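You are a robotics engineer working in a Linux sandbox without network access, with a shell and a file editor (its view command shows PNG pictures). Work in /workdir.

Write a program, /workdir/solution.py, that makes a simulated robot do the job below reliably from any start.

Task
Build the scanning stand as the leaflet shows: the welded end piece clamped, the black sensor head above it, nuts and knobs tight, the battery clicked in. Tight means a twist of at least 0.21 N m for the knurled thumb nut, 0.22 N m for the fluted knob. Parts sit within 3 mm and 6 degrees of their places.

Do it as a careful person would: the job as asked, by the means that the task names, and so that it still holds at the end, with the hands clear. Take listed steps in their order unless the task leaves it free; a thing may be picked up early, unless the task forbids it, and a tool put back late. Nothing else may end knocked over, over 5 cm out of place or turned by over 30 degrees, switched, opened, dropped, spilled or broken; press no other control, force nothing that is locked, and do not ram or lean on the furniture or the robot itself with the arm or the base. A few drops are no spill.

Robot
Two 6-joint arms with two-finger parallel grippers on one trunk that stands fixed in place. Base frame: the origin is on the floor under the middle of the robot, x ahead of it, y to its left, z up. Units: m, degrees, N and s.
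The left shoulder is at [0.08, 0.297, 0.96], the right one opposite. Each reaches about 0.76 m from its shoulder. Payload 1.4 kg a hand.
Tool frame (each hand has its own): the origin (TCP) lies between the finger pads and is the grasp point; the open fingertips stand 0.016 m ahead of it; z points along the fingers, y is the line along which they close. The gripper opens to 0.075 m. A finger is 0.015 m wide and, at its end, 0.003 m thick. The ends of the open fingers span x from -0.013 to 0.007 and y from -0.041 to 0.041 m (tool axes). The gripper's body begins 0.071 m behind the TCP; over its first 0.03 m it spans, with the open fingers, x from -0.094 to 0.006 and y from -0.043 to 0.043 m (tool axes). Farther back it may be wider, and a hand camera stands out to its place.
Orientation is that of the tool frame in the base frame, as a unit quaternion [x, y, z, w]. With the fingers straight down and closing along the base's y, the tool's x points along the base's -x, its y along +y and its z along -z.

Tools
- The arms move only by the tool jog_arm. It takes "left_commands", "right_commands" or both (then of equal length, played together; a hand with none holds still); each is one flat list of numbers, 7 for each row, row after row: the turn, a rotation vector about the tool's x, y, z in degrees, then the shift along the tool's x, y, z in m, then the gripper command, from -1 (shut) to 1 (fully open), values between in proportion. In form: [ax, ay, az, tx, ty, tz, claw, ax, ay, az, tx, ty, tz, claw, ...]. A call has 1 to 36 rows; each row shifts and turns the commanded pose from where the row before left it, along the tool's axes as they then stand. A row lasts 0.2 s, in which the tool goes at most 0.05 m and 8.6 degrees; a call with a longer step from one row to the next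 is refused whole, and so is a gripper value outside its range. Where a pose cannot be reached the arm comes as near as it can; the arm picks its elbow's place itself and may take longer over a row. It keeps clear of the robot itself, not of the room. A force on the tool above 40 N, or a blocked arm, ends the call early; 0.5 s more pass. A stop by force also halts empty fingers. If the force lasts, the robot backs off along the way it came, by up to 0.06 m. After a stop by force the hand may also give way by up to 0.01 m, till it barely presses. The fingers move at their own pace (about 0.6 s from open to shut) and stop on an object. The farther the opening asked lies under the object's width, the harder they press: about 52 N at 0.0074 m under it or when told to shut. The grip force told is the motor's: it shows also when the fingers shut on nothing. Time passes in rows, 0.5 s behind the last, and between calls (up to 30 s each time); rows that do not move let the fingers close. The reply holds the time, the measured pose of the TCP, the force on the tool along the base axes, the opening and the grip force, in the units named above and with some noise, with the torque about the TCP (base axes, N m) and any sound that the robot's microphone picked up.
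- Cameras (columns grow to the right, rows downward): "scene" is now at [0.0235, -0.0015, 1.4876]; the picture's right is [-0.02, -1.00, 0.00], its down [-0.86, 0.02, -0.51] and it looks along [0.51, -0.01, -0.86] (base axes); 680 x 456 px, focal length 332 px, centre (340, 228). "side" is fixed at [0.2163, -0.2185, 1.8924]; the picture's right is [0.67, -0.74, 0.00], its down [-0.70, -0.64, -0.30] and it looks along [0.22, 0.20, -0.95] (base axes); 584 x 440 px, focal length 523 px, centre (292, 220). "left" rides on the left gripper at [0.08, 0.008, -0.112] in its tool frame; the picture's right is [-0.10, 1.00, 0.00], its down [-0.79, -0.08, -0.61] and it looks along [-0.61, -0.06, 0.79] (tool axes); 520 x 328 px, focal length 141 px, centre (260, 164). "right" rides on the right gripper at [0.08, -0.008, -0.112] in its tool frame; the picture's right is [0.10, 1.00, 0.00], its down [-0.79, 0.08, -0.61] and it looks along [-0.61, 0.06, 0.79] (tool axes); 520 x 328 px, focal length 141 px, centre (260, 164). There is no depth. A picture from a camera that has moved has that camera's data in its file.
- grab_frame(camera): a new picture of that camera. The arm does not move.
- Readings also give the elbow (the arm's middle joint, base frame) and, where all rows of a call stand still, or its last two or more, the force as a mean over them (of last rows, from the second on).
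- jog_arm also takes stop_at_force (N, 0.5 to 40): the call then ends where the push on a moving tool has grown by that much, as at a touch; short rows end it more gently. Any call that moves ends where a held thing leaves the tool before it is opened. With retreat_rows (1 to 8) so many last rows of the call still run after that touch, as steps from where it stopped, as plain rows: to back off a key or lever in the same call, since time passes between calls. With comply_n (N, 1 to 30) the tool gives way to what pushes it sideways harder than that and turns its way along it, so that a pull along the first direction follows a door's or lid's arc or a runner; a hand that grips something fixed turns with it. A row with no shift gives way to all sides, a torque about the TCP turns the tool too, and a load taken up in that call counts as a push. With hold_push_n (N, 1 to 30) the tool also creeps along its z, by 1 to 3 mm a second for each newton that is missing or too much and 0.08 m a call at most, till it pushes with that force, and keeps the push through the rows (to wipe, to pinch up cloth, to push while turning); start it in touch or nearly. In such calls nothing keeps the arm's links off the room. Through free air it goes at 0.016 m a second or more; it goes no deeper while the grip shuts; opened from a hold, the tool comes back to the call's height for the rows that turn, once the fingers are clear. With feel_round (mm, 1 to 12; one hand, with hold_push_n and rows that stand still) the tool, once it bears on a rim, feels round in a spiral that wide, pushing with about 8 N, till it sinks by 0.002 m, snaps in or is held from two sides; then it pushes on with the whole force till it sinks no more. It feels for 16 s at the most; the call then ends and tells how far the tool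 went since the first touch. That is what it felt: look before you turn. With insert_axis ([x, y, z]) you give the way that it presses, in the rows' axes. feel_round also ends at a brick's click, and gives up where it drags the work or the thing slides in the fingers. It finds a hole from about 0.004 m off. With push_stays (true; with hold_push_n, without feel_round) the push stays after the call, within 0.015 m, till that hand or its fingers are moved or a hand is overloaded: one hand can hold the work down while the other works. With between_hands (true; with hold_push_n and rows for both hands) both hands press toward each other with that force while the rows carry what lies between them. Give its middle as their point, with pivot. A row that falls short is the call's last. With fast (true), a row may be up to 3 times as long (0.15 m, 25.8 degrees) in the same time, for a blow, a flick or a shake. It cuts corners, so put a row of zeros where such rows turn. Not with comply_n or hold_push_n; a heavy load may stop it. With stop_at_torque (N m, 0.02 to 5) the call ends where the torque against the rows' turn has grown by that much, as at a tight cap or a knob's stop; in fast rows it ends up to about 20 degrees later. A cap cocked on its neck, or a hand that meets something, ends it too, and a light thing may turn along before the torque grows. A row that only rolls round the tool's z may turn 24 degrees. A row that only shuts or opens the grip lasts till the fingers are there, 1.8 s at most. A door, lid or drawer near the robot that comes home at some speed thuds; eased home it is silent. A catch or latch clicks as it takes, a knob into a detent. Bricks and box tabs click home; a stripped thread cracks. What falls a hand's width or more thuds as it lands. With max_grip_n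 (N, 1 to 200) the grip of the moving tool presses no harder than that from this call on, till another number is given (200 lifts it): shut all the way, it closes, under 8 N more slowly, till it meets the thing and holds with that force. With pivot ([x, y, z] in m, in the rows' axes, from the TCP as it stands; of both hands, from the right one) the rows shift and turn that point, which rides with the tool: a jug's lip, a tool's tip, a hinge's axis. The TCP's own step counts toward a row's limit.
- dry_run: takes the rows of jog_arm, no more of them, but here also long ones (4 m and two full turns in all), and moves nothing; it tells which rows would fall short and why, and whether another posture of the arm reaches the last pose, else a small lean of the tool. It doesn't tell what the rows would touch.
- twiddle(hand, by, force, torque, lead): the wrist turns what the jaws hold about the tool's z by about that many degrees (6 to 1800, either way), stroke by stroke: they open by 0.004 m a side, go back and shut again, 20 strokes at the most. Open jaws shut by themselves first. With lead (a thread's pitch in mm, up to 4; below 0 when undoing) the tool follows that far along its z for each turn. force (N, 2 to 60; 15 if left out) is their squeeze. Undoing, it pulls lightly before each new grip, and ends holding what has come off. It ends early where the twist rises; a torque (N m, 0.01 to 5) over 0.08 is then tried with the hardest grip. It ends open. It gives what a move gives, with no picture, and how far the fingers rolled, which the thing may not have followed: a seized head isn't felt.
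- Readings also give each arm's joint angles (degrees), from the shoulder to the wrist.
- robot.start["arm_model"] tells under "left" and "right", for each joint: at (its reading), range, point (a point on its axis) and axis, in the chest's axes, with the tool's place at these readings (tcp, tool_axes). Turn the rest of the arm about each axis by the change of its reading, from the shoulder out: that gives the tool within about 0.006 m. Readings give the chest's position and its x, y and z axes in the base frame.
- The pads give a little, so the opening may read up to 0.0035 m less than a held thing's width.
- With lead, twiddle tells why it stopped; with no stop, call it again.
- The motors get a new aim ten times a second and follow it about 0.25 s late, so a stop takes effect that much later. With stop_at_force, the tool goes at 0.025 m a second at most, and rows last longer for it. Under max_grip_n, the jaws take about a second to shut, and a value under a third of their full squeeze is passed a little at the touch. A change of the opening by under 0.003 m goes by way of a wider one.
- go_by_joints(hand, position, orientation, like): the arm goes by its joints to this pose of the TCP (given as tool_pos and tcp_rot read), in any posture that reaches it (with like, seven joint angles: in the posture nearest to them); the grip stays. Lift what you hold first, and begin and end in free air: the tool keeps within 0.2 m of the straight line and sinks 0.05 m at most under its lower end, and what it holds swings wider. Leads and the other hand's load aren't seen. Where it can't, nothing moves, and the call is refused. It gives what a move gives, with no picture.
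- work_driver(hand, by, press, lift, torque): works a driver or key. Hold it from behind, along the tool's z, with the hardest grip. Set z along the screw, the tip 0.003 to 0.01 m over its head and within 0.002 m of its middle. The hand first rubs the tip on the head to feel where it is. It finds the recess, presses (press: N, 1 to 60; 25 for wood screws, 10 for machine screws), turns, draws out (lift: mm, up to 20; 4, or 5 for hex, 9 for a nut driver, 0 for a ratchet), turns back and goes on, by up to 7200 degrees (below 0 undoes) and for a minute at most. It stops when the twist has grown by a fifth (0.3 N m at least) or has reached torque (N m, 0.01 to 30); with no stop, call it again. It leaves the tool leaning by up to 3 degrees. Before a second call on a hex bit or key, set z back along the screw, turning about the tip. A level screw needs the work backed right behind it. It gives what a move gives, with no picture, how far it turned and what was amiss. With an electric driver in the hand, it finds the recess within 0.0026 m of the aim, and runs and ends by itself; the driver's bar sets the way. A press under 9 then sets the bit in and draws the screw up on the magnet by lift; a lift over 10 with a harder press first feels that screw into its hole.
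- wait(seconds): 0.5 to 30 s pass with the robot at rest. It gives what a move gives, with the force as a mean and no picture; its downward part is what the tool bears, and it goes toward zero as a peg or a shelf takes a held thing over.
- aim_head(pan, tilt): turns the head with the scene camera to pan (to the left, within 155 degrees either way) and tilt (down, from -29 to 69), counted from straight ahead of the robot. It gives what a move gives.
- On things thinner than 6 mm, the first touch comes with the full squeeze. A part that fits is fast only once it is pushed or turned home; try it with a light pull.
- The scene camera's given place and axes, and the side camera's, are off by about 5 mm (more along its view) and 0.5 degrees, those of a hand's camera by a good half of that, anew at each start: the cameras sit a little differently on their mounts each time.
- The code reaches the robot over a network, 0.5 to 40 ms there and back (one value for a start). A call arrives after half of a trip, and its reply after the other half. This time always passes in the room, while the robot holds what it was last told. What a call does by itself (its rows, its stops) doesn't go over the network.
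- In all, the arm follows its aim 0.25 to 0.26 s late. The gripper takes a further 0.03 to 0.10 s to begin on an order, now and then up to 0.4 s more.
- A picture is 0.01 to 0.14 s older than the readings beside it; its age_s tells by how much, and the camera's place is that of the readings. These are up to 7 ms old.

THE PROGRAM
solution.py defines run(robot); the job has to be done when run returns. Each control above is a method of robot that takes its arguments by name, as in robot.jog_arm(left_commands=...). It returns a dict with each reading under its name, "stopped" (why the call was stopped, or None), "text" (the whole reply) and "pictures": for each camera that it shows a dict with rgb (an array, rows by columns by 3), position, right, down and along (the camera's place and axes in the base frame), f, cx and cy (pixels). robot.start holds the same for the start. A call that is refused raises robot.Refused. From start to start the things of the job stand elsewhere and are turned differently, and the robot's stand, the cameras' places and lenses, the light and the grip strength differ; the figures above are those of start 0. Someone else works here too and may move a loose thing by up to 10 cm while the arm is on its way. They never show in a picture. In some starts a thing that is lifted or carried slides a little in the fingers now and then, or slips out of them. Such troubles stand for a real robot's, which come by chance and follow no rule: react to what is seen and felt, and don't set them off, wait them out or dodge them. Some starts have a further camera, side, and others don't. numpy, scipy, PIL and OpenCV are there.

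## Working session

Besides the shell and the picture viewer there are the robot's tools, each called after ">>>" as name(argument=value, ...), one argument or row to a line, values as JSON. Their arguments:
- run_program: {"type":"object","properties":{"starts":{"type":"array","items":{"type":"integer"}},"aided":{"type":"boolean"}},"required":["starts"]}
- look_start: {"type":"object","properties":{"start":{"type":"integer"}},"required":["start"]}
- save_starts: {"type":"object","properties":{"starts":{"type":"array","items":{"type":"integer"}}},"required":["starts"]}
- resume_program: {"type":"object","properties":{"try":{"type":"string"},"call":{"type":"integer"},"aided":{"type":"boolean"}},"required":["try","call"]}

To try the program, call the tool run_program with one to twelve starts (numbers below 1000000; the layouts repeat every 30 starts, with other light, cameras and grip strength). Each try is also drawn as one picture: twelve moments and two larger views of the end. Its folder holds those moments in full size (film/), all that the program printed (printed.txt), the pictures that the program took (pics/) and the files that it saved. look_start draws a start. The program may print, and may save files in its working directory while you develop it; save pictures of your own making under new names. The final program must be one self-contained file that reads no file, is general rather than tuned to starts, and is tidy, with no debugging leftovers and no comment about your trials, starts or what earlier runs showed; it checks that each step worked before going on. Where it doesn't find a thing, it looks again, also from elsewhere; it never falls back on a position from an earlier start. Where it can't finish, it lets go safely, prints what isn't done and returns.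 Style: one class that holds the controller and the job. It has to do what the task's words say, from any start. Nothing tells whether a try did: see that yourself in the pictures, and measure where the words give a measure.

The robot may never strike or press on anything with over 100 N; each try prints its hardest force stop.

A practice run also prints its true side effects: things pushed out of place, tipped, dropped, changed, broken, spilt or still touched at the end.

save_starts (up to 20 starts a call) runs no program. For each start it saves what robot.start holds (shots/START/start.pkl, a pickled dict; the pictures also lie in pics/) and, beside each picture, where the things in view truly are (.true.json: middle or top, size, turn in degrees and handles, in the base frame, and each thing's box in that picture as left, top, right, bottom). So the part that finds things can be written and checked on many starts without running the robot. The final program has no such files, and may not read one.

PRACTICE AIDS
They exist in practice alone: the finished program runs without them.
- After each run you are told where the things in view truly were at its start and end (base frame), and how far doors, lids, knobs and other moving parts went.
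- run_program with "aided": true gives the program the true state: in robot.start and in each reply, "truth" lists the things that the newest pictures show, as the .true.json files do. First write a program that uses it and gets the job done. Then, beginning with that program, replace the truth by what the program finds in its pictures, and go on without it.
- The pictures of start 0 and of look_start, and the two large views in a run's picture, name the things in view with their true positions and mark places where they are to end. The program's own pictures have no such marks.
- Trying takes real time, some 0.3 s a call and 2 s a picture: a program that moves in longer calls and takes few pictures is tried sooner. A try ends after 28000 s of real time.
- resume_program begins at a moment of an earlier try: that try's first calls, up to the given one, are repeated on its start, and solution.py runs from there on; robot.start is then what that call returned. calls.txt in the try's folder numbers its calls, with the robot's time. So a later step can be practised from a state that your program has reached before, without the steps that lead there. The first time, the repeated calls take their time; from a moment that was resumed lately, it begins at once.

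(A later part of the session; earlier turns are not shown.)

View /workdir/v/a.png

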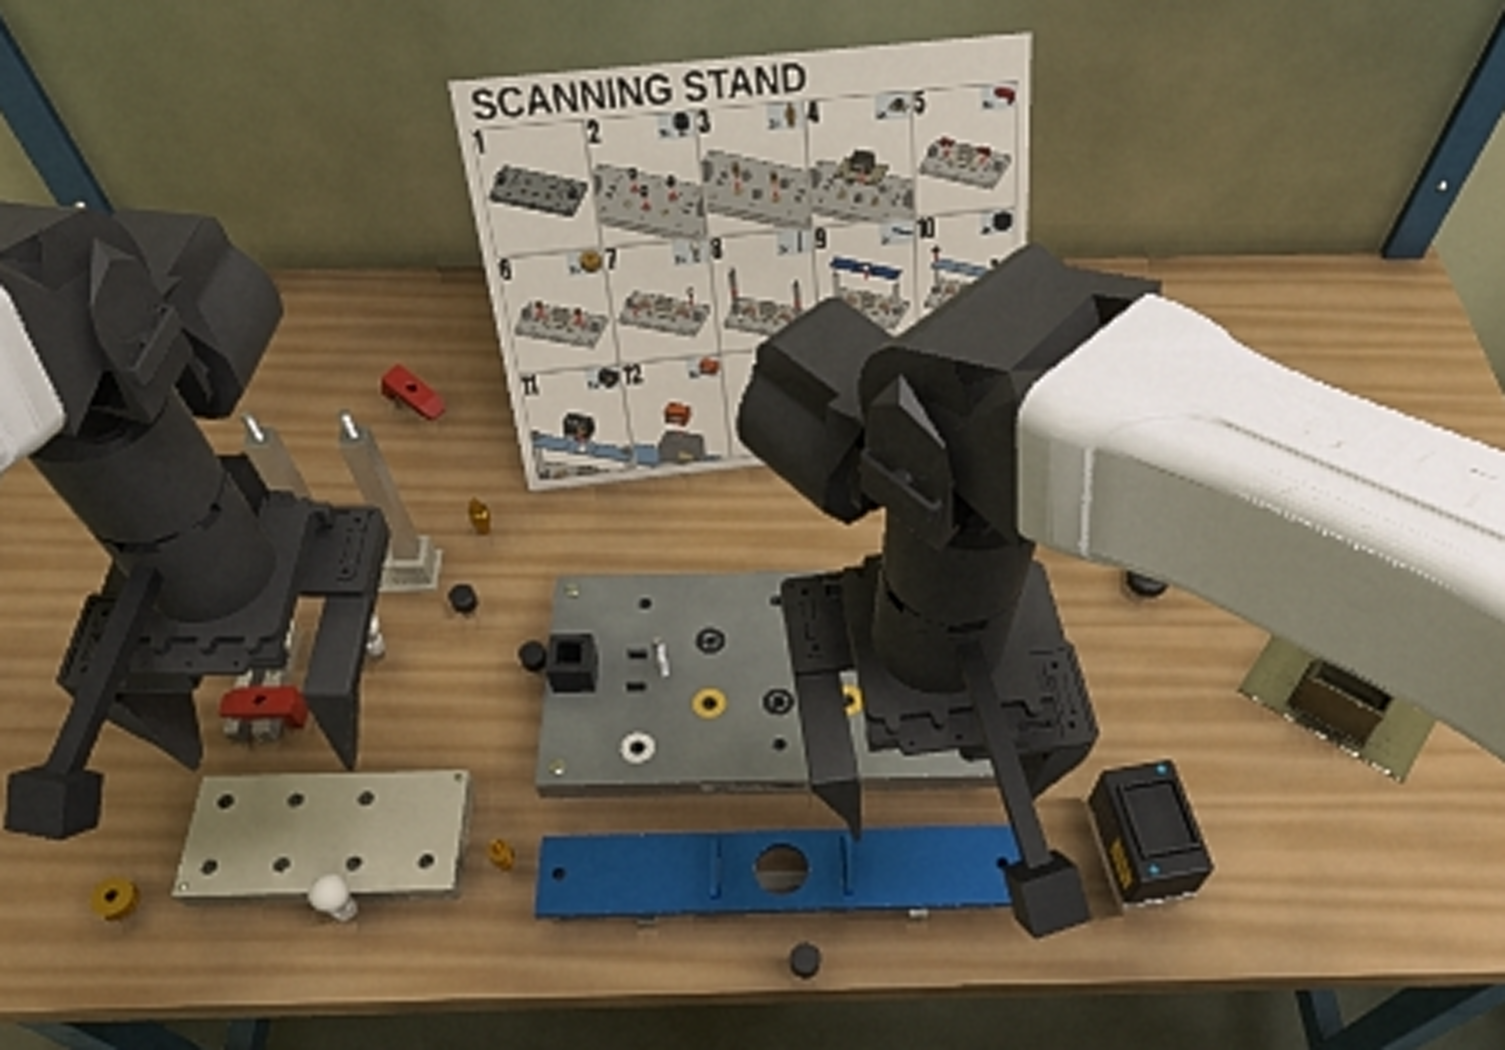

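View /workdir/v/b.png

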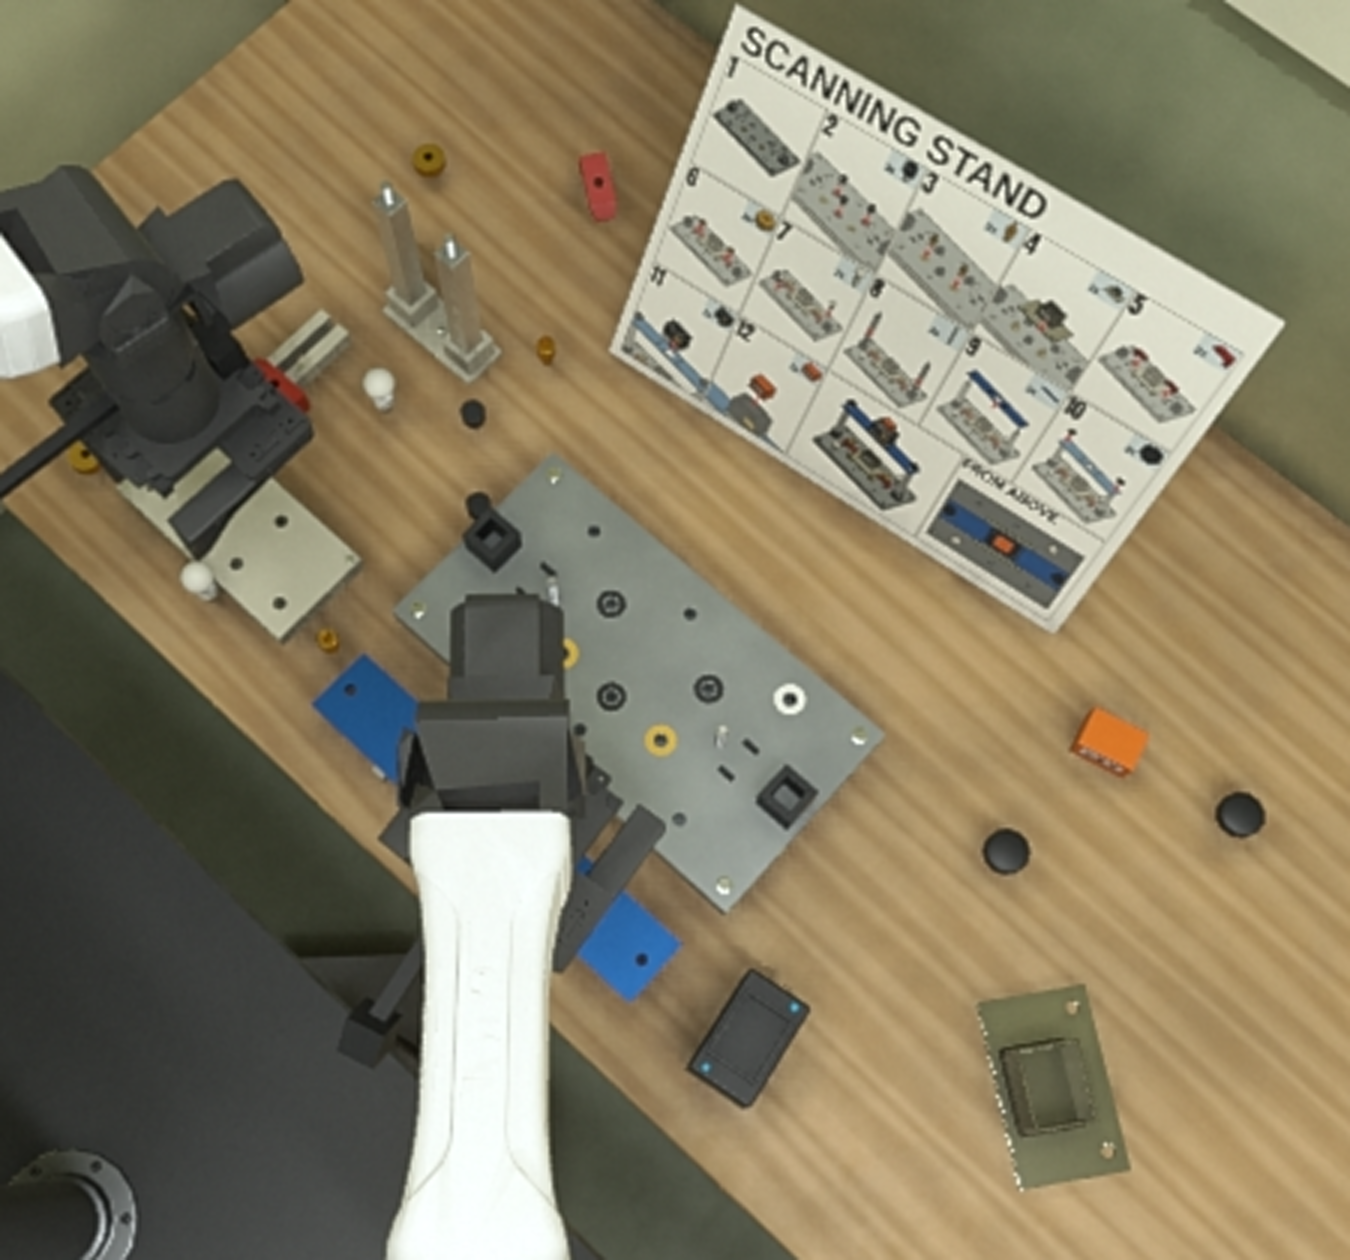

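```bash
cd /workdir && cat > dev/u.py <<'EOF'
import pickle, json, glob, cv2, numpy as np
def load(s): return pickle.load(open(f'/workdir/shots/{s}/start.pkl','rb'))
def truth(s):
    seen={}
    for f in glob.glob(f'/workdir/shots/{s}/pics/*.true.json'):
        for t in json.load(open(f))['things']:
            seen[(t['name'],tuple(t.get('centre',t.get('top',[]))))]=t
    return [seen[k] for k in sorted(seen)]
def proj(p,X):
    d=np.asarray(X)-p['position']; z=d@p['along']
    return np.stack([p['cx']+p['f']*(d@p['right'])/z,p['cy']+p['f']*(d@p['down'])/z],-1)
def ray(p,u,v):
    d=np.array(p['along'])+np.array(p['right'])*(u-p['cx'])/p['f']+np.array(p['down'])*(v-p['cy'])/p['f']
    return d/np.linalg.norm(d)
def back(p,u,v,z):
    d=ray(p,u,v); return np.array(p['position'])+d*(z-p['position'][2])/d[2]
def ortho(p,z,x0=0.2,x1=0.9,y0=-0.7,y1=0.7,res=0.002):
    xs=np.arange(x1,x0,-res); ys=np.arange(y1,y0,-res)
    X=np.stack([*np.meshgrid(xs,ys,indexing='ij'),np.full((len(xs),len(ys)),z)],-1)
    uv=proj(p,X).astype(np.float32)-0.5
    return cv2.remap(p['rgb'],uv[...,0],uv[...,1],cv2.INTER_CUBIC)
def save(n,im,k=1):
    if k!=1: im=cv2.resize(im,None,fx=k,fy=k,interpolation=cv2.INTER_CUBIC)
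    cv2.imwrite(f'/workdir/v/{n}.png',im[...,::-1] if im.ndim==3 else im)
def tile(ims,n):
    h=max(i.shape[0] for i in ims); w=max(i.shape[1] for i in ims)
    out=np.zeros((h*((len(ims)+n-1)//n),w*n,3),np.uint8)
    for k,i in enumerate(ims): out[k//n*h:k//n*h+i.shape[0],k%n*w:k%n*w+i.shape[1]]=i
    return out
EOF
cd dev && python3 -c "
from u import *
for g in range(3):
    ims=[]
    for s in range(g*10,g*10+10):
        d=load(s); im=ortho(d['pictures']['side'],0.75,res=0.0018).copy()
        cv2.putText(im,str(s),(5,25),0,1,(255,0,255),2); ims.append(im)
    save(f'lay{g}',tile(ims,2))
for s in range(30):
    print(s,[ (t['name'][:9],t['centre'],t['tilt']) for t in truth(s) if t['tilt']>2 and not(t['name']=='strap clamp' and t['tilt']==21)], len(truth(s)),[(t['centre'],t['yaw']) for t in truth(s) if t['name'] in('sensor bridge','square post')])
"
```

```text
0 [] 16 [([0.326, 0.0, 0.762], -90.0), ([0.595, 0.286, 0.83], -90.0), ([0.595, 0.35, 0.83], -90.0)]
1 [] 16 [([0.326, 0.0, 0.762], -90.0), ([0.595, 0.286, 0.83], -90.0), ([0.595, 0.35, 0.83], -90.0)]
2 [] 16 [([0.32, 0.102, 0.762], 104.0), ([0.595, 0.336, 0.83], -90.0), ([0.595, 0.4, 0.83], -90.0)]
3 [('rest butt', [0.628, 0.139, 0.754], 180)] 16 [([0.326, 0.0, 0.762], -90.0), ([0.595, 0.286, 0.83], -90.0), ([0.595, 0.35, 0.83], -90.0)]
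4 [('rest butt', [0.272, 0.115, 0.754], 180)] 16 [([0.61, 0.087, 0.748], 87.0), ([0.595, 0.386, 0.83], -90.0), ([0.595, 0.45, 0.83], -90.0)]
5 [] 16 [([0.318, -0.016, 0.762], 93.0), ([0.595, 0.286, 0.83], -90.0), ([0.595, 0.35, 0.83], -90.0)]
6 [] 16 [([0.326, -0.1, 0.762], -90.0), ([0.595, 0.186, 0.83], -90.0), ([0.595, 0.25, 0.83], -90.0)]
7 [] 16 [([0.326, 0.05, 0.762], -90.0), ([0.595, 0.336, 0.83], -90.0), ([0.595, 0.4, 0.83], -90.0)]
8 [] 16 [([0.326, -0.05, 0.762], -90.0), ([0.595, 0.236, 0.83], -90.0), ([0.595, 0.3, 0.83], -90.0)]
9 [] 16 [([0.376, 0.0, 0.762], -90.0), ([0.645, 0.286, 0.83], -90.0), ([0.645, 0.35, 0.83], -90.0)]
10 [('locating ', [0.447, 0.194, 0.748], 90)] 16 [([0.326, -0.05, 0.762], -90.0), ([0.595, 0.236, 0.83], -90.0), ([0.595, 0.3, 0.83], -90.0)]
11 [] 16 [([0.326, -0.05, 0.762], -90.0), ([0.595, 0.236, 0.83], -90.0), ([0.595, 0.3, 0.83], -90.0)]
12 [('reference', [0.361, 0.199, 0.763], 44)] 16 [([0.326, 0.1, 0.762], -90.0), ([0.595, 0.386, 0.83], -90.0), ([0.595, 0.45, 0.83], -90.0)]
13 [] 16 [([0.326, 0.0, 0.762], -90.0), ([0.595, 0.286, 0.83], -90.0), ([0.595, 0.35, 0.83], -90.0)]
14 [] 16 [([0.326, 0.05, 0.762], -90.0), ([0.595, 0.336, 0.83], -90.0), ([0.595, 0.4, 0.83], -90.0)]
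15 [('strap cla', [0.465, 0.378, 0.756], 4)] 16 [([0.376, 0.05, 0.762], -90.0), ([0.645, 0.336, 0.83], -90.0), ([0.645, 0.4, 0.83], -90.0)]
16 [] 16 [([0.326, 0.0, 0.762], -90.0), ([0.595, 0.286, 0.83], -90.0), ([0.595, 0.35, 0.83], -90.0)]
17 [] 16 [([0.326, -0.05, 0.762], -90.0), ([0.595, 0.236, 0.83], -90.0), ([0.595, 0.3, 0.83], -90.0)]
18 [] 16 [([0.376, -0.05, 0.762], -90.0), ([0.645, 0.236, 0.83], -90.0), ([0.645, 0.3, 0.83], -90.0)]
19 [('rest butt', [0.369, 0.028, 0.75], 89), ('rest butt', [0.46, 0.141, 0.754], 180)] 16 [([0.326, -0.1, 0.762], -90.0), ([0.595, 0.186, 0.83], -90.0), ([0.595, 0.25, 0.83], -90.0)]
20 [('rest butt', [0.368, 0.04, 0.75], 90)] 16 [([0.325, -0.1, 0.762], -90.0), ([0.595, 0.186, 0.83], -90.0), ([0.595, 0.25, 0.83], -90.0)]
21 [('rest butt', [0.441, 0.152, 0.749], 70)] 16 [([0.346, -0.117, 0.762], -85.0), ([0.645, 0.236, 0.83], -90.0), ([0.645, 0.3, 0.83], -90.0)]
22 [] 16 [([0.376, 0.0, 0.762], -90.0), ([0.645, 0.286, 0.83], -90.0), ([0.645, 0.35, 0.83], -90.0)]
23 [('locating ', [0.478, 0.261, 0.748], 90)] 16 [([0.326, 0.05, 0.762], -90.0), ([0.595, 0.336, 0.83], -90.0), ([0.595, 0.4, 0.83], -90.0)]
24 [('reference', [0.482, 0.205, 0.75], 82)] 16 [([0.326, 0.0, 0.762], -90.0), ([0.595, 0.286, 0.83], -90.0), ([0.595, 0.35, 0.83], -90.0)]
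25 [] 16 [([0.326, -0.1, 0.762], -90.0), ([0.595, 0.186, 0.83], -90.0), ([0.595, 0.25, 0.83], -90.0)]
26 [('sensor br', [0.284, -0.043, 0.758], 23)] 16 [([0.284, -0.043, 0.758], -90.0), ([0.595, 0.186, 0.83], -90.0), ([0.595, 0.25, 0.83], -90.0)]
27 [] 16 [([0.326, -0.1, 0.762], -90.0), ([0.595, 0.186, 0.83], -90.0), ([0.595, 0.25, 0.83], -90.0)]
28 [('strap cla', [0.42, 0.339, 0.755], 4)] 16 [([0.326, 0.0, 0.762], -90.0), ([0.595, 0.286, 0.83], -90.0), ([0.595, 0.35, 0.83], -90.0)]
29 [] 16 [([0.326, 0.0, 0.762], -90.0), ([0.595, 0.286, 0.83], -90.0), ([0.595, 0.35, 0.83], -90.0)]
```

View /workdir/v/lay0.png

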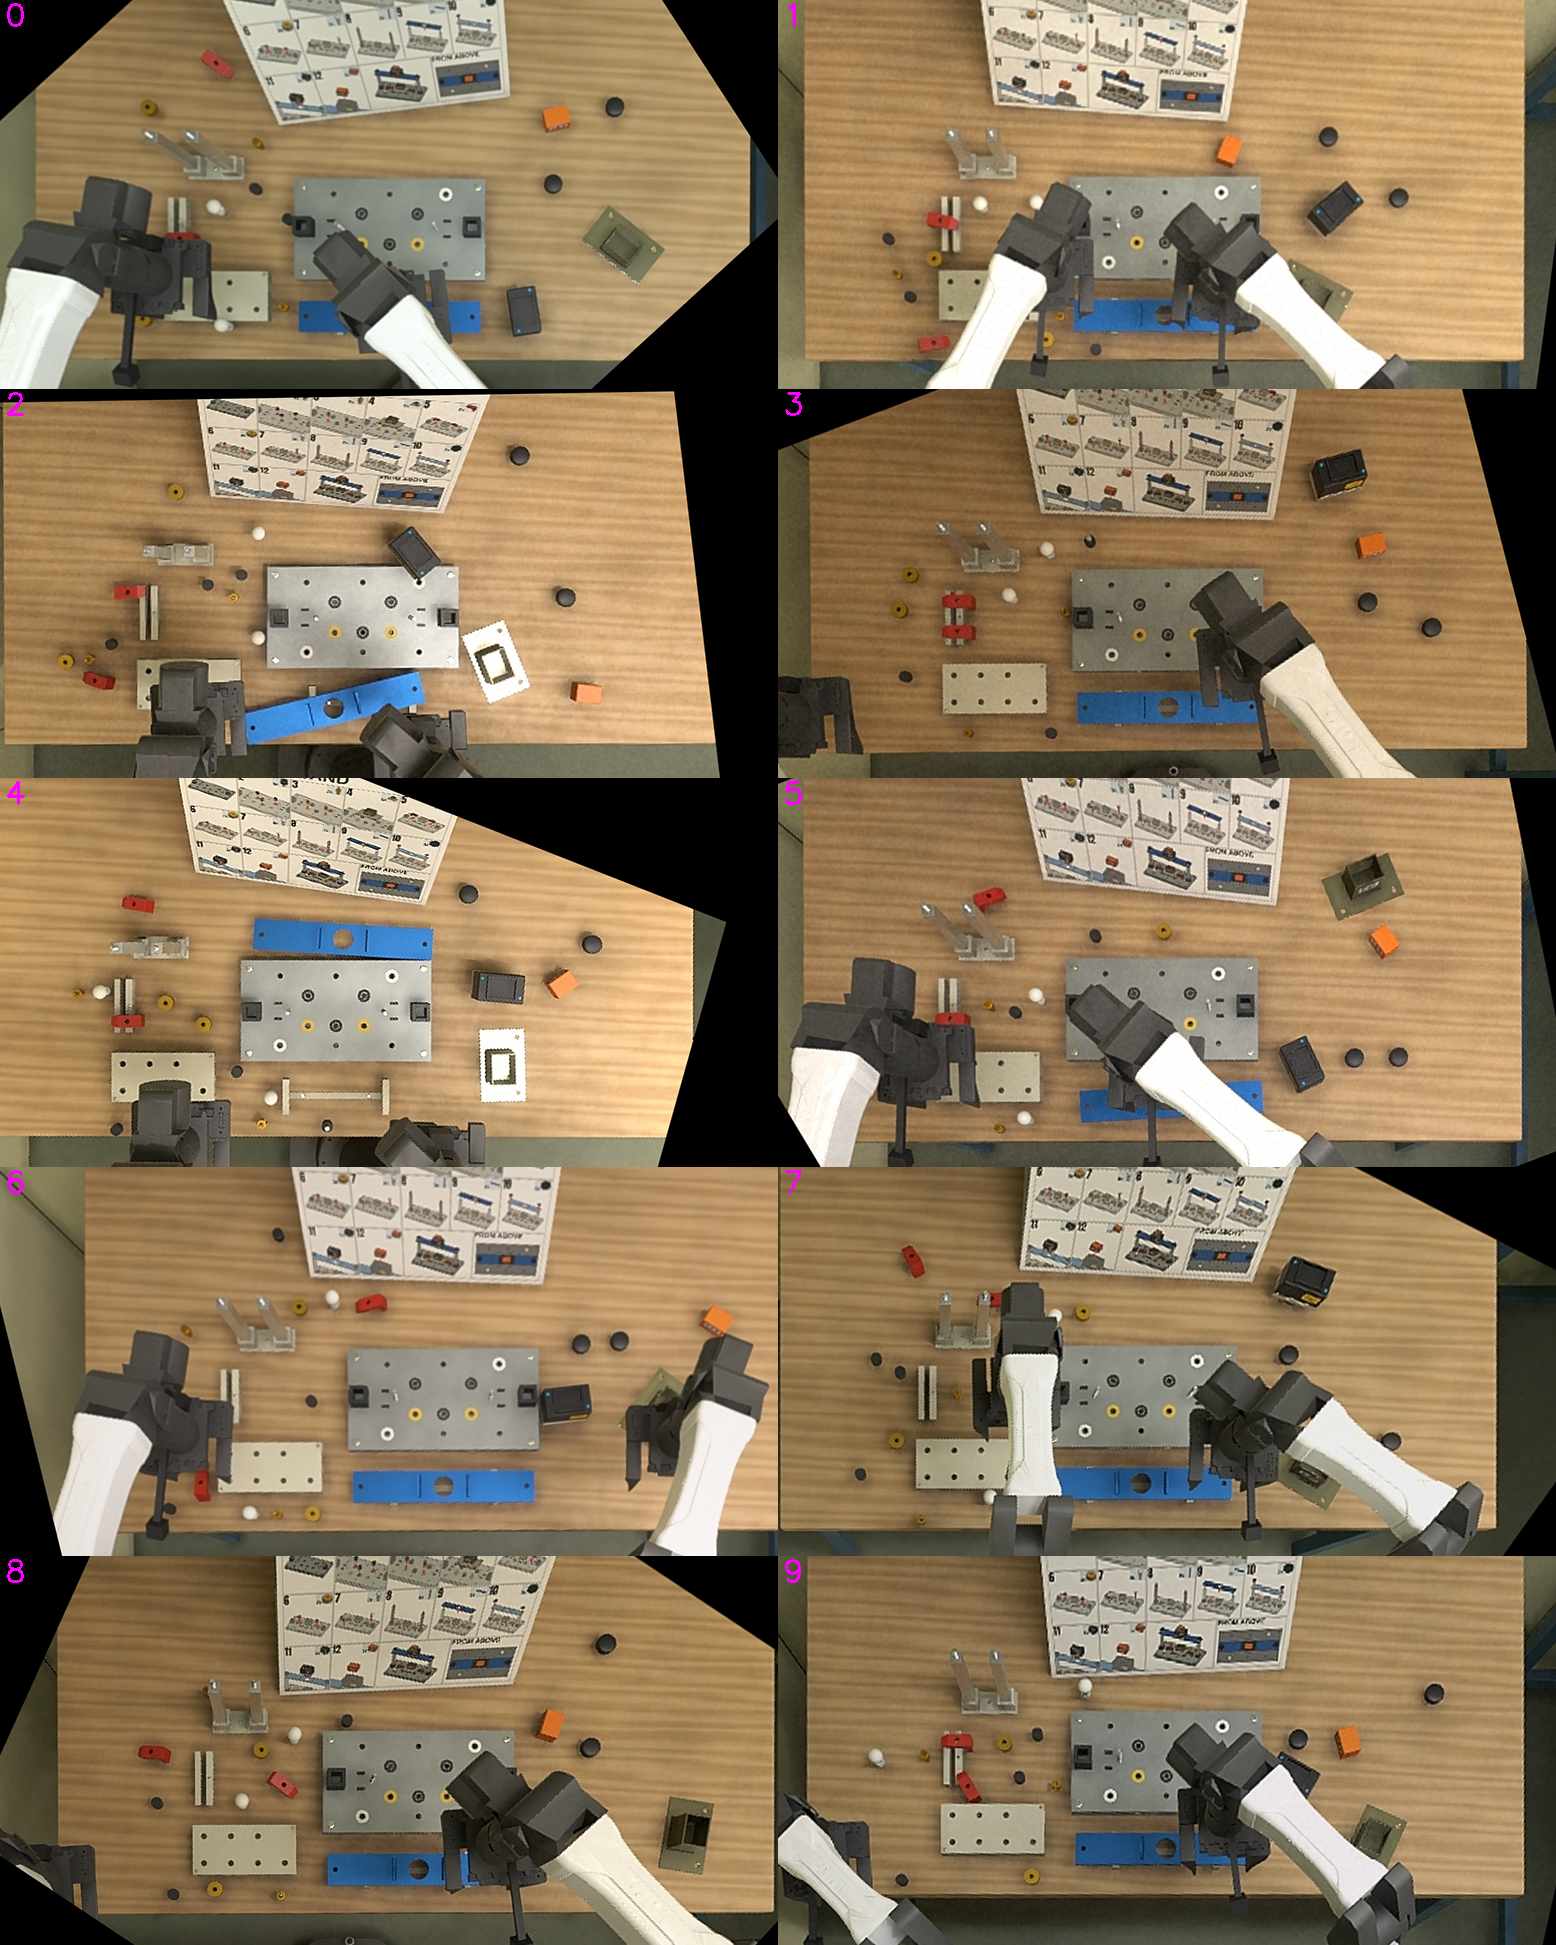

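View /workdir/v/lay1.png

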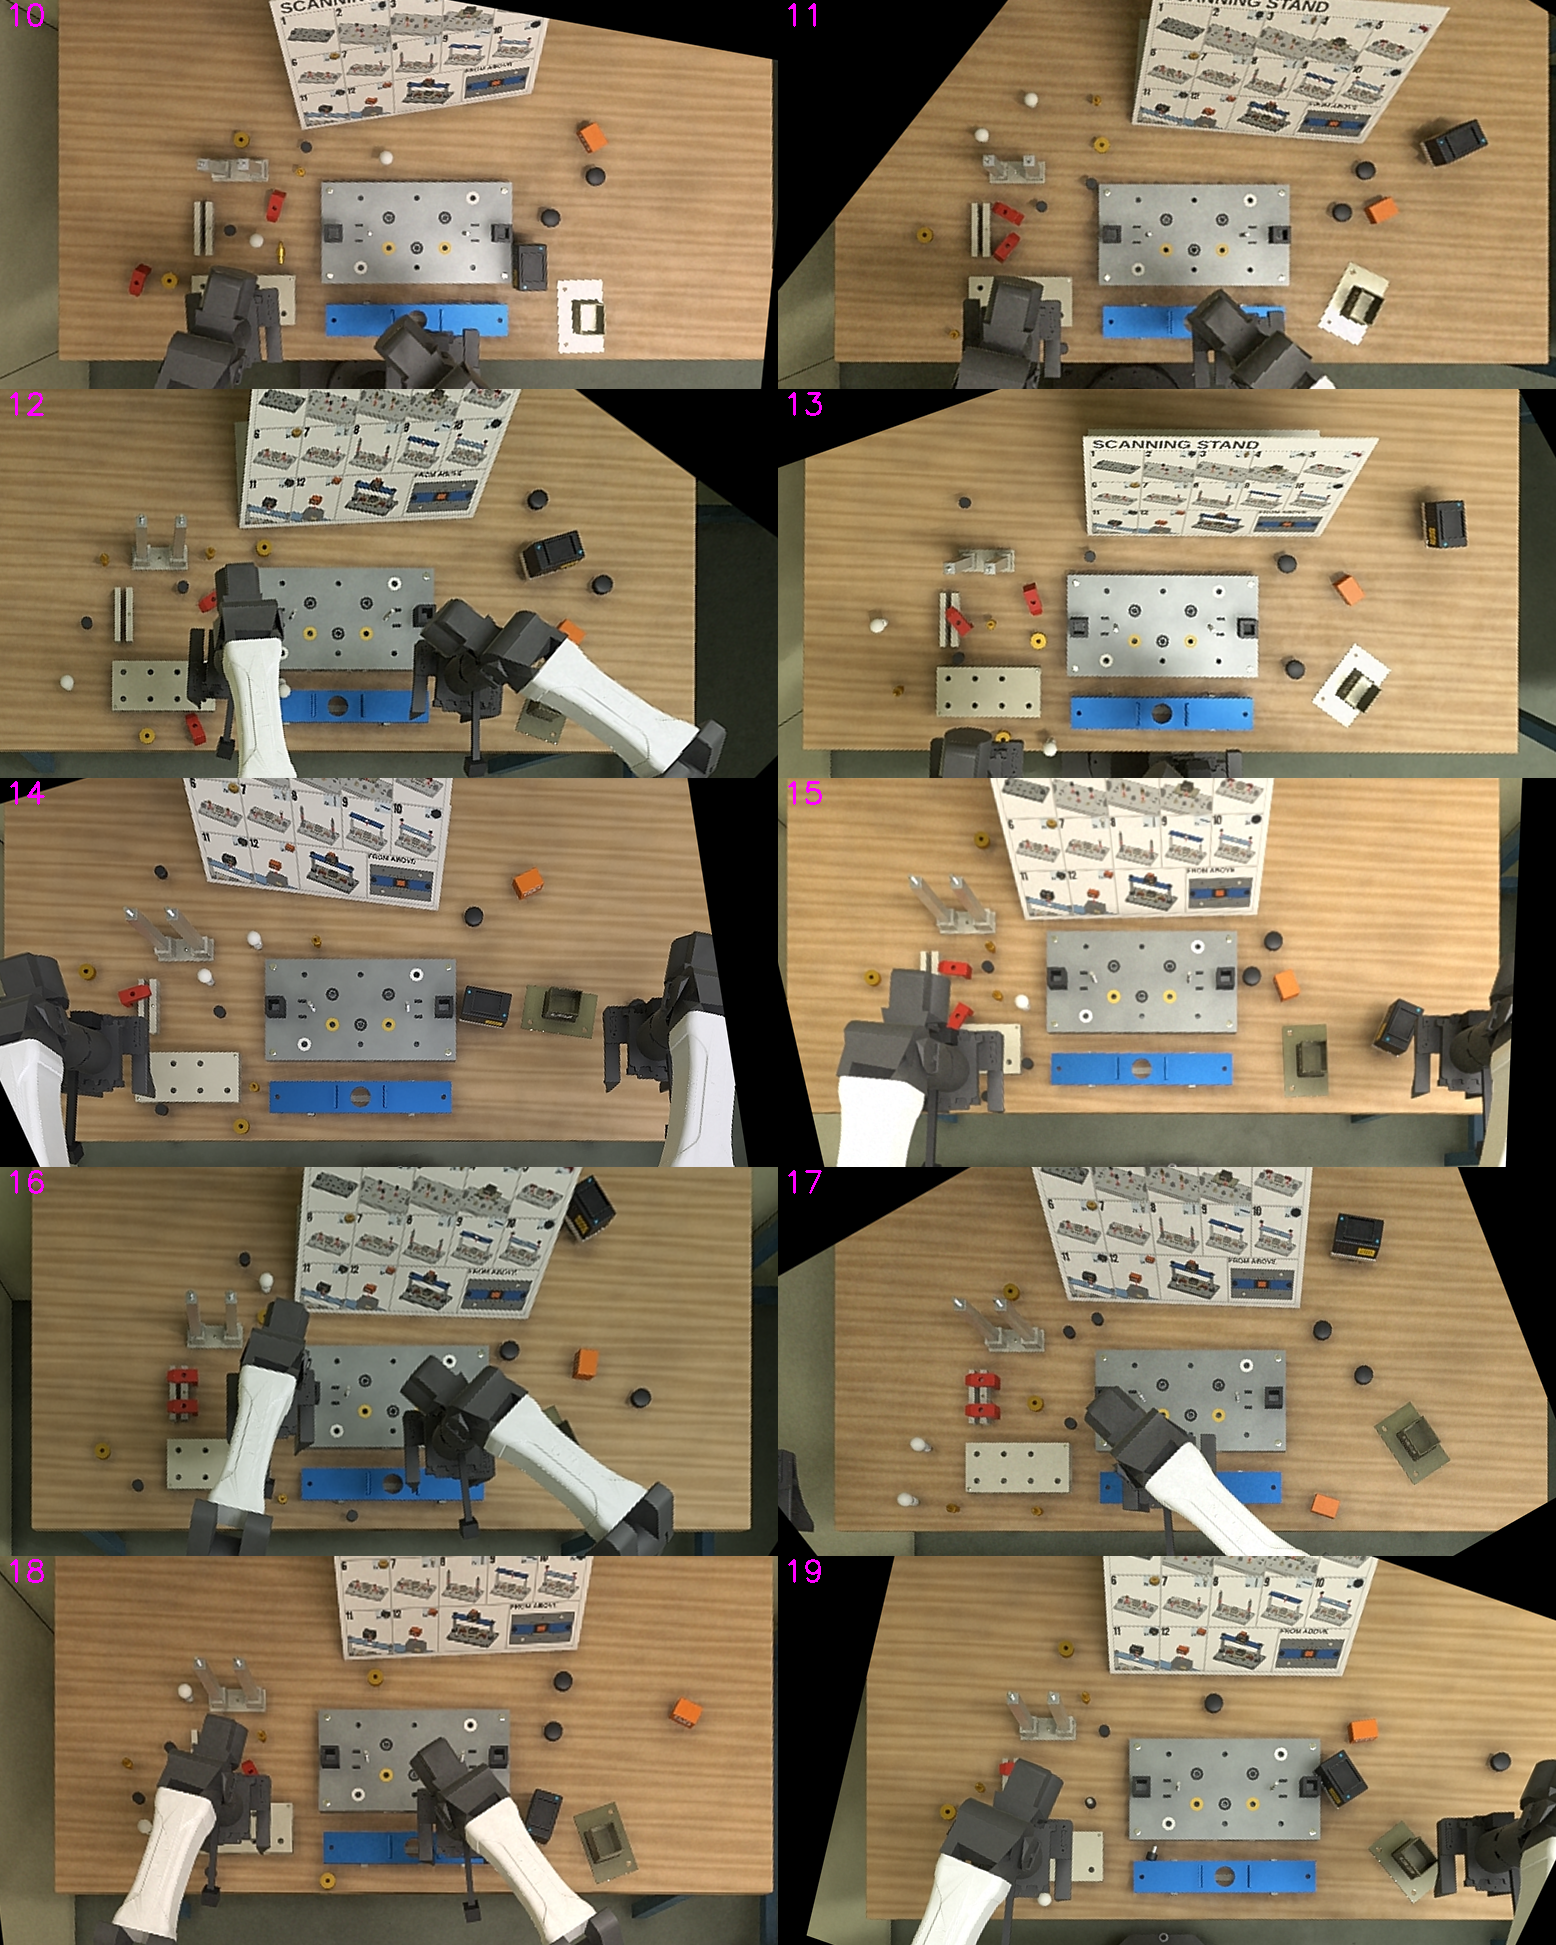

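View /workdir/v/lay2.png

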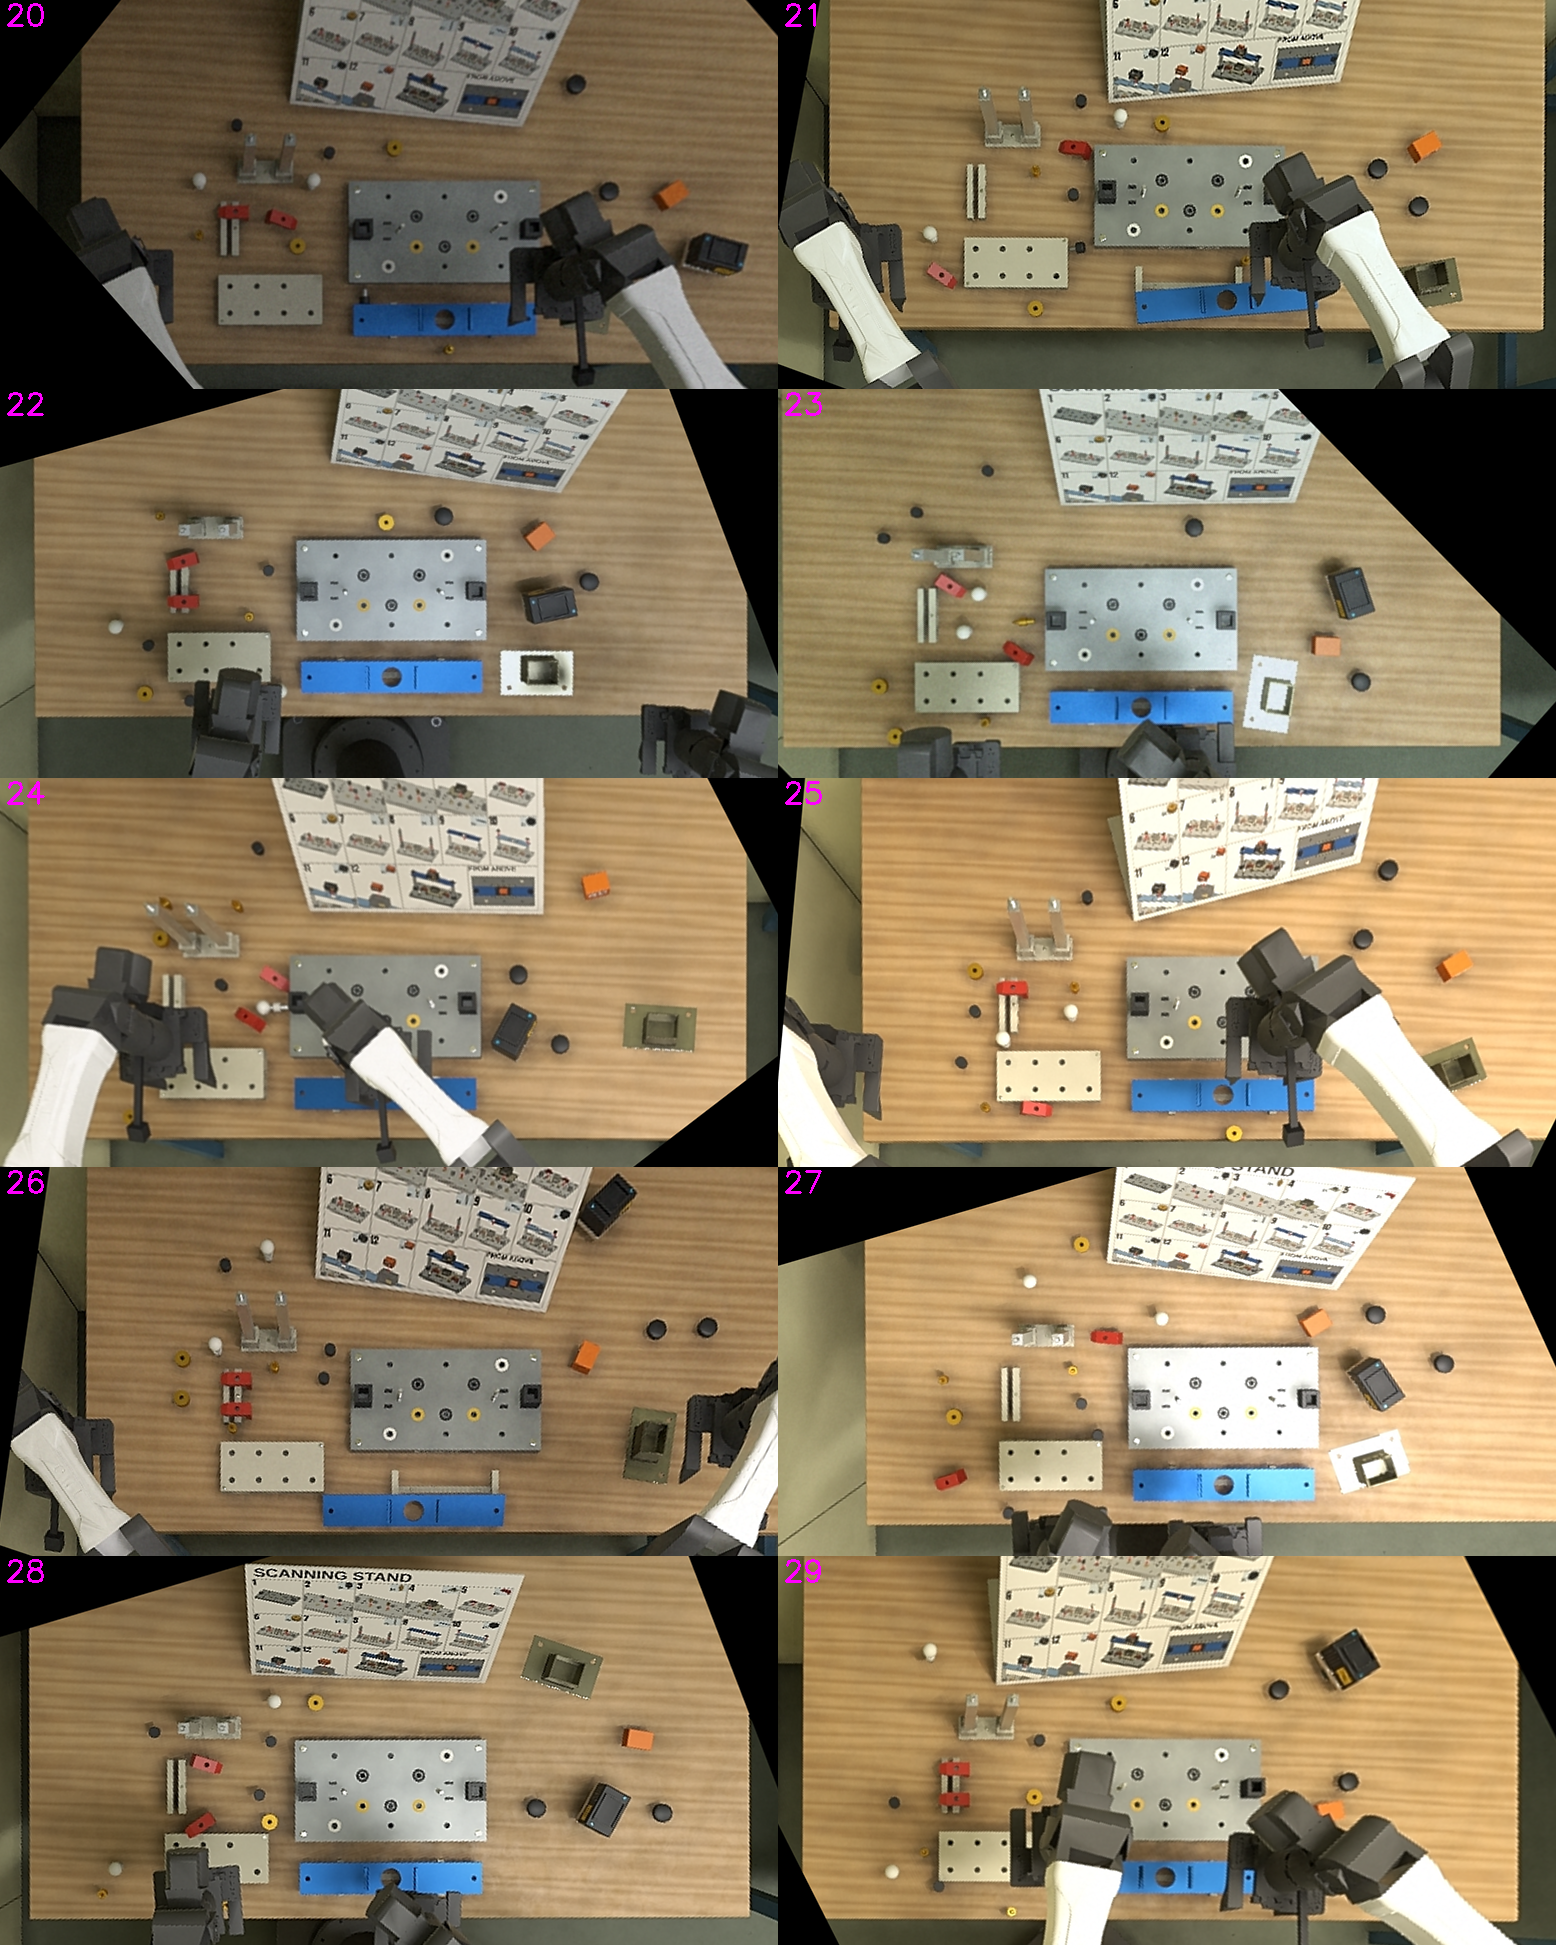

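```bash
cd /workdir/dev && python3 -c "
from u import *
from scipy.spatial.transform import Rotation as Ro
np.set_printoptions(precision=4,suppress=True)
d=load(0)
def tri(obs):
    A=0;b=0
    for p,u,v in obs:
        r=ray(p,u,v);M=np.eye(3)-np.outer(r,r);A=A+M;b=b+M@p['position']
    return np.linalg.solve(A,b)
S,D=d['pictures']['scene'],d['pictures']['side']
for a,b in [((449,81),(737,4)),((1031,33),(1284,323)),((530,490),(611,352))]:
    print(tri([(S,110+a[0]/3.5,30+a[1]/3.5),(D,90+b[0]/3,b[1]/3)]))
for s in (0,5,9):
  d=load(s)
  for h in('left','right'):
    m=d['arm_model'][h]
    P=np.array(m['point']);A=np.array(m['axis']);t=np.array(m['tcp']);R=np.array(m['tool_axes']).T
    q=np.array([0,0,0,90,90,90,0.])
    for i in range(7):
        if not A[i].any(): continue
        r=Ro.from_rotvec(A[i]/np.linalg.norm(A[i])*np.radians(q[i]-m['at'][i]))
        p=P[i].copy()
        P[i+1:]=r.apply(P[i+1:]-p)+p if i<6 else P[i+1:]
        if i<6: A[i+1:]=r.apply(A[i+1:])
        t=r.apply(t-p)+p;R=r.as_matrix()@R
    print(h);print(np.c_[P,A]);print(t);print(R)
for s in range(30):
    d=load(s);print(s,d['left_tool_pos'],d['right_tool_pos'],d['left_tcp_rot'],d['pictures']['side']['position'])
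"
```

```text
[0.8381 0.2322 0.9923]
[ 0.8885 -0.1937  0.9938]
[0.6922 0.2156 0.7152]
left
[[ 0.06    0.3    -0.0409  0.      0.     -1.    ]
 [ 0.08    0.3     0.      0.0001  1.      0.    ]
 [ 0.08    0.3     0.      0.      0.      0.    ]
 [ 0.08    0.3     0.264   0.0001  1.     -0.    ]
 [ 0.325   0.3     0.324   0.0001  1.      0.    ]
 [ 0.3645  0.3     0.25    1.     -0.0001 -0.    ]
 [ 0.325   0.3     0.2147  0.0001  0.0001  1.    ]]
[0.2809 0.2999 0.0837]
[[-1.     -0.0001 -0.0001]
 [-0.0001  1.     -0.0001]
 [ 0.     -0.0001 -1.    ]]
right
[[ 0.06   -0.3    -0.0409  0.      0.      1.    ]
 [ 0.08   -0.3    -0.     -0.0001  1.      0.    ]
 [ 0.08   -0.3    -0.      0.      0.      0.    ]
 [ 0.08   -0.3     0.264  -0.0001  1.     -0.    ]
 [ 0.3249 -0.3     0.3241 -0.0001  1.     -0.    ]
 [ 0.3645 -0.3     0.2501 -1.     -0.0001 -0.0002]
 [ 0.325  -0.2999  0.2147  0.0002 -0.0001 -1.    ]]
[ 0.2811 -0.3     0.0837]
[[-1.     -0.0001  0.0002]
 [-0.0001  1.     -0.0001]
 [-0.0002 -0.     -1.    ]]
left
[[ 0.06    0.3    -0.0409  0.      0.     -1.    ]
 [ 0.08    0.2999  0.      0.0001  1.      0.    ]
 [ 0.08    0.2999  0.      0.      0.      0.    ]
 [ 0.08    0.3     0.264   0.0001  1.     -0.    ]
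 [ 0.325   0.3     0.324   0.0001  1.      0.    ]
 [ 0.3645  0.3     0.25    1.     -0.0001 -0.    ]
 [ 0.325   0.3     0.2147  0.     -0.      1.    ]]
[0.281  0.3    0.0837]
[[-1.      0.0001 -0.    ]
 [ 0.0001  1.      0.    ]
 [ 0.      0.     -1.    ]]
right
[[ 0.06   -0.3    -0.0409  0.      0.      1.    ]
 [ 0.08   -0.3     0.     -0.0001  1.      0.    ]
 [ 0.08   -0.3     0.      0.      0.      0.    ]
 [ 0.08   -0.3     0.264  -0.0001  1.     -0.    ]
 [ 0.325  -0.2999  0.3239 -0.0001  1.      0.    ]
 [ 0.3645 -0.2999  0.25   -1.     -0.0001  0.0001]
 [ 0.325  -0.3     0.2147 -0.      0.0001 -1.    ]]
[ 0.281  -0.2999  0.0837]
[[-1.     -0.     -0.    ]
 [-0.0001  1.      0.0001]
 [-0.      0.0001 -1.    ]]
left
[[ 0.06    0.3    -0.0409  0.      0.     -1.    ]
 [ 0.08    0.2999  0.      0.      1.      0.    ]
 [ 0.08    0.2999  0.      0.      0.      0.    ]
 [ 0.08    0.2999  0.264   0.      1.     -0.    ]
 [ 0.325   0.3     0.324   0.      1.     -0.    ]
 [ 0.3645  0.3     0.25    1.      0.      0.0001]
 [ 0.325   0.3     0.2147  0.      0.0001  1.0001]]
[0.281  0.3    0.0837]
[[-1.      0.0001 -0.    ]
 [ 0.0001  1.     -0.0001]
 [-0.     -0.0001 -1.0001]]
right
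[[ 0.06   -0.3    -0.0409  0.      0.      1.    ]
 [ 0.08   -0.3     0.     -0.      1.      0.    ]
 [ 0.08   -0.3     0.      0.      0.      0.    ]
 [ 0.08   -0.3     0.264  -0.      1.     -0.    ]
 [ 0.325  -0.3     0.324  -0.      1.     -0.    ]
 [ 0.3645 -0.3     0.25   -1.     -0.     -0.0002]
 [ 0.325  -0.3     0.2147  0.0001 -0.     -1.    ]]
[ 0.281  -0.3     0.0837]
[[-1.     -0.0001  0.0001]
 [-0.0001  1.     -0.    ]
 [-0.0002 -0.     -1.    ]]
0 [0.3076, 0.2515, 0.9821] [0.2643, -0.0793, 0.9824] [0.002, 1.0, 0.005, 0.005] [ 0.2163 -0.2185  1.8924]
1 [0.2862, 0.1769, 1.0052] [0.2682, -0.0581, 1.0032] [0.001, 1.0, 0.002, 0.005] [0.065  0.0616 2.2407]
2 [0.3209, 0.2966, 0.9825] [0.2736, 0.004, 0.9843] [0.002, 1.0, 0.004, 0.004] [0.5586 0.1628 1.9139]
3 [0.242, 0.4848, 0.9814] [0.315, -0.1145, 0.9829] [-0.002, 1.0, 0.007, -0.004] [ 0.2067 -0.0144  1.8903]
4 [0.3052, 0.3036, 1.0284] [0.2702, -0.0255, 1.0053] [0.005, 1.0, -0.005, 0.003] [0.6028 0.1148 1.9185]
5 [0.278, 0.2796, 0.9817] [0.2706, -0.0308, 0.9833] [0.001, 1.0, -0.004, 0.002] [ 0.1155 -0.1431  1.9226]
6 [0.3036, 0.2542, 0.9819] [0.2876, -0.4198, 0.979] [0.0, 1.0, 0.0, 0.004] [ 0.1162 -0.1035  1.973 ]
7 [0.3495, 0.2964, 0.9833] [0.2719, -0.0157, 0.9838] [0.001, 1.0, 0.005, 0.005] [-0.0103  0.3994  2.2166]
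8 [0.2242, 0.5031, 0.9814] [0.2652, -0.0728, 1.0171] [-0.003, 1.0, 0.011, -0.003] [0.1734 0.1979 1.9019]
9 [0.2312, 0.5005, 0.9817] [0.2666, -0.0587, 1.0131] [-0.003, 1.0, 0.004, 0.004] [-0.0917  0.0912  2.2636]
10 [0.3231, 0.2218, 0.982] [0.2687, -0.0433, 0.984] [0.002, 1.0, -0.004, -0.007] [0.5245 0.0529 1.9189]
11 [0.3029, 0.2462, 1.0277] [0.2699, -0.0556, 0.9834] [0.002, 1.0, -0.008, -0.005] [0.4494 0.1635 1.9489]
12 [0.2816, 0.3211, 0.9817] [0.269, -0.0111, 0.9832] [0.006, 1.0, -0.004, 0.005] [0.0278 0.4438 2.1968]
13 [0.2819, 0.278, 0.9819] [0.2708, -0.0277, 0.9837] [0.0, 1.0, 0.002, 0.003] [0.6966 0.1073 1.947 ]
14 [0.3008, 0.3733, 0.9822] [0.3101, -0.367, 0.9819] [0.008, 1.0, -0.004, 0.006] [ 0.1637 -0.0467  1.9098]
15 [0.276, 0.2761, 1.0126] [0.3015, -0.3902, 0.9816] [0.001, 1.0, -0.004, -0.01] [ 0.1737 -0.0057  1.8748]
16 [0.3267, 0.2239, 0.9824] [0.2707, -0.0274, 0.9842] [0.002, 1.0, 0.0, 0.004] [-0.0114  0.2582  2.2153]
17 [0.2351, 0.494, 1.0199] [0.2696, -0.0549, 0.9824] [-0.003, 1.0, 0.012, -0.002] [ 0.1666 -0.1617  1.8885]
18 [0.3263, 0.2253, 0.9827] [0.3099, -0.1212, 0.9833] [0.001, 1.0, 0.004, 0.003] [ 0.0464 -0.0331  2.2758]
19 [0.2743, 0.196, 1.0296] [0.2837, -0.4273, 0.9787] [0.001, 1.0, 0.003, 0.007] [0.222  0.0301 1.9171]
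20 [0.29, 0.4253, 0.9819] [0.287, -0.17, 1.0044] [-0.002, 1.0, 0.002, -0.004] [0.1153 0.3025 2.1754]
21 [0.2698, 0.4526, 1.0242] [0.2941, -0.1586, 0.9834] [-0.001, 1.0, 0.009, -0.004] [0.0194 0.136  2.1889]
22 [0.3387, 0.2551, 0.9834] [0.299, -0.3985, 0.9798] [0.002, 1.0, 0.002, -0.008] [0.6812 0.1397 2.1892]
23 [0.255, 0.3031, 0.9815] [0.2727, -0.0055, 0.9838] [0.004, 1.0, 0.006, 0.002] [0.5753 0.0603 1.8742]
24 [0.297, 0.2588, 0.982] [0.2672, -0.0632, 0.9832] [0.001, 1.0, -0.007, 0.002] [ 0.0334 -0.293   2.2149]
25 [0.2588, 0.4706, 0.9809] [0.3041, -0.1251, 0.9851] [-0.003, 1.0, 0.006, -0.002] [0.0958 0.0958 1.8678]
26 [0.2562, 0.4733, 0.9812] [0.2698, -0.4538, 1.0281] [-0.003, 1.0, 0.006, 0.0] [-0.0531  0.0945  2.2198]
27 [0.2877, 0.1681, 1.0088] [0.2717, -0.044, 0.9828] [0.004, 1.0, -0.007, 0.002] [0.644  0.1112 1.8963]
28 [0.2981, 0.3072, 0.9825] [0.2696, -0.0153, 0.9832] [0.004, 1.0, 0.004, 0.005] [0.6013 0.1545 2.3367]
29 [0.3054, 0.2454, 1.0173] [0.2686, -0.0377, 0.9844] [0.001, 1.0, -0.004, -0.007] [0.2662 0.3977 1.8941]
```

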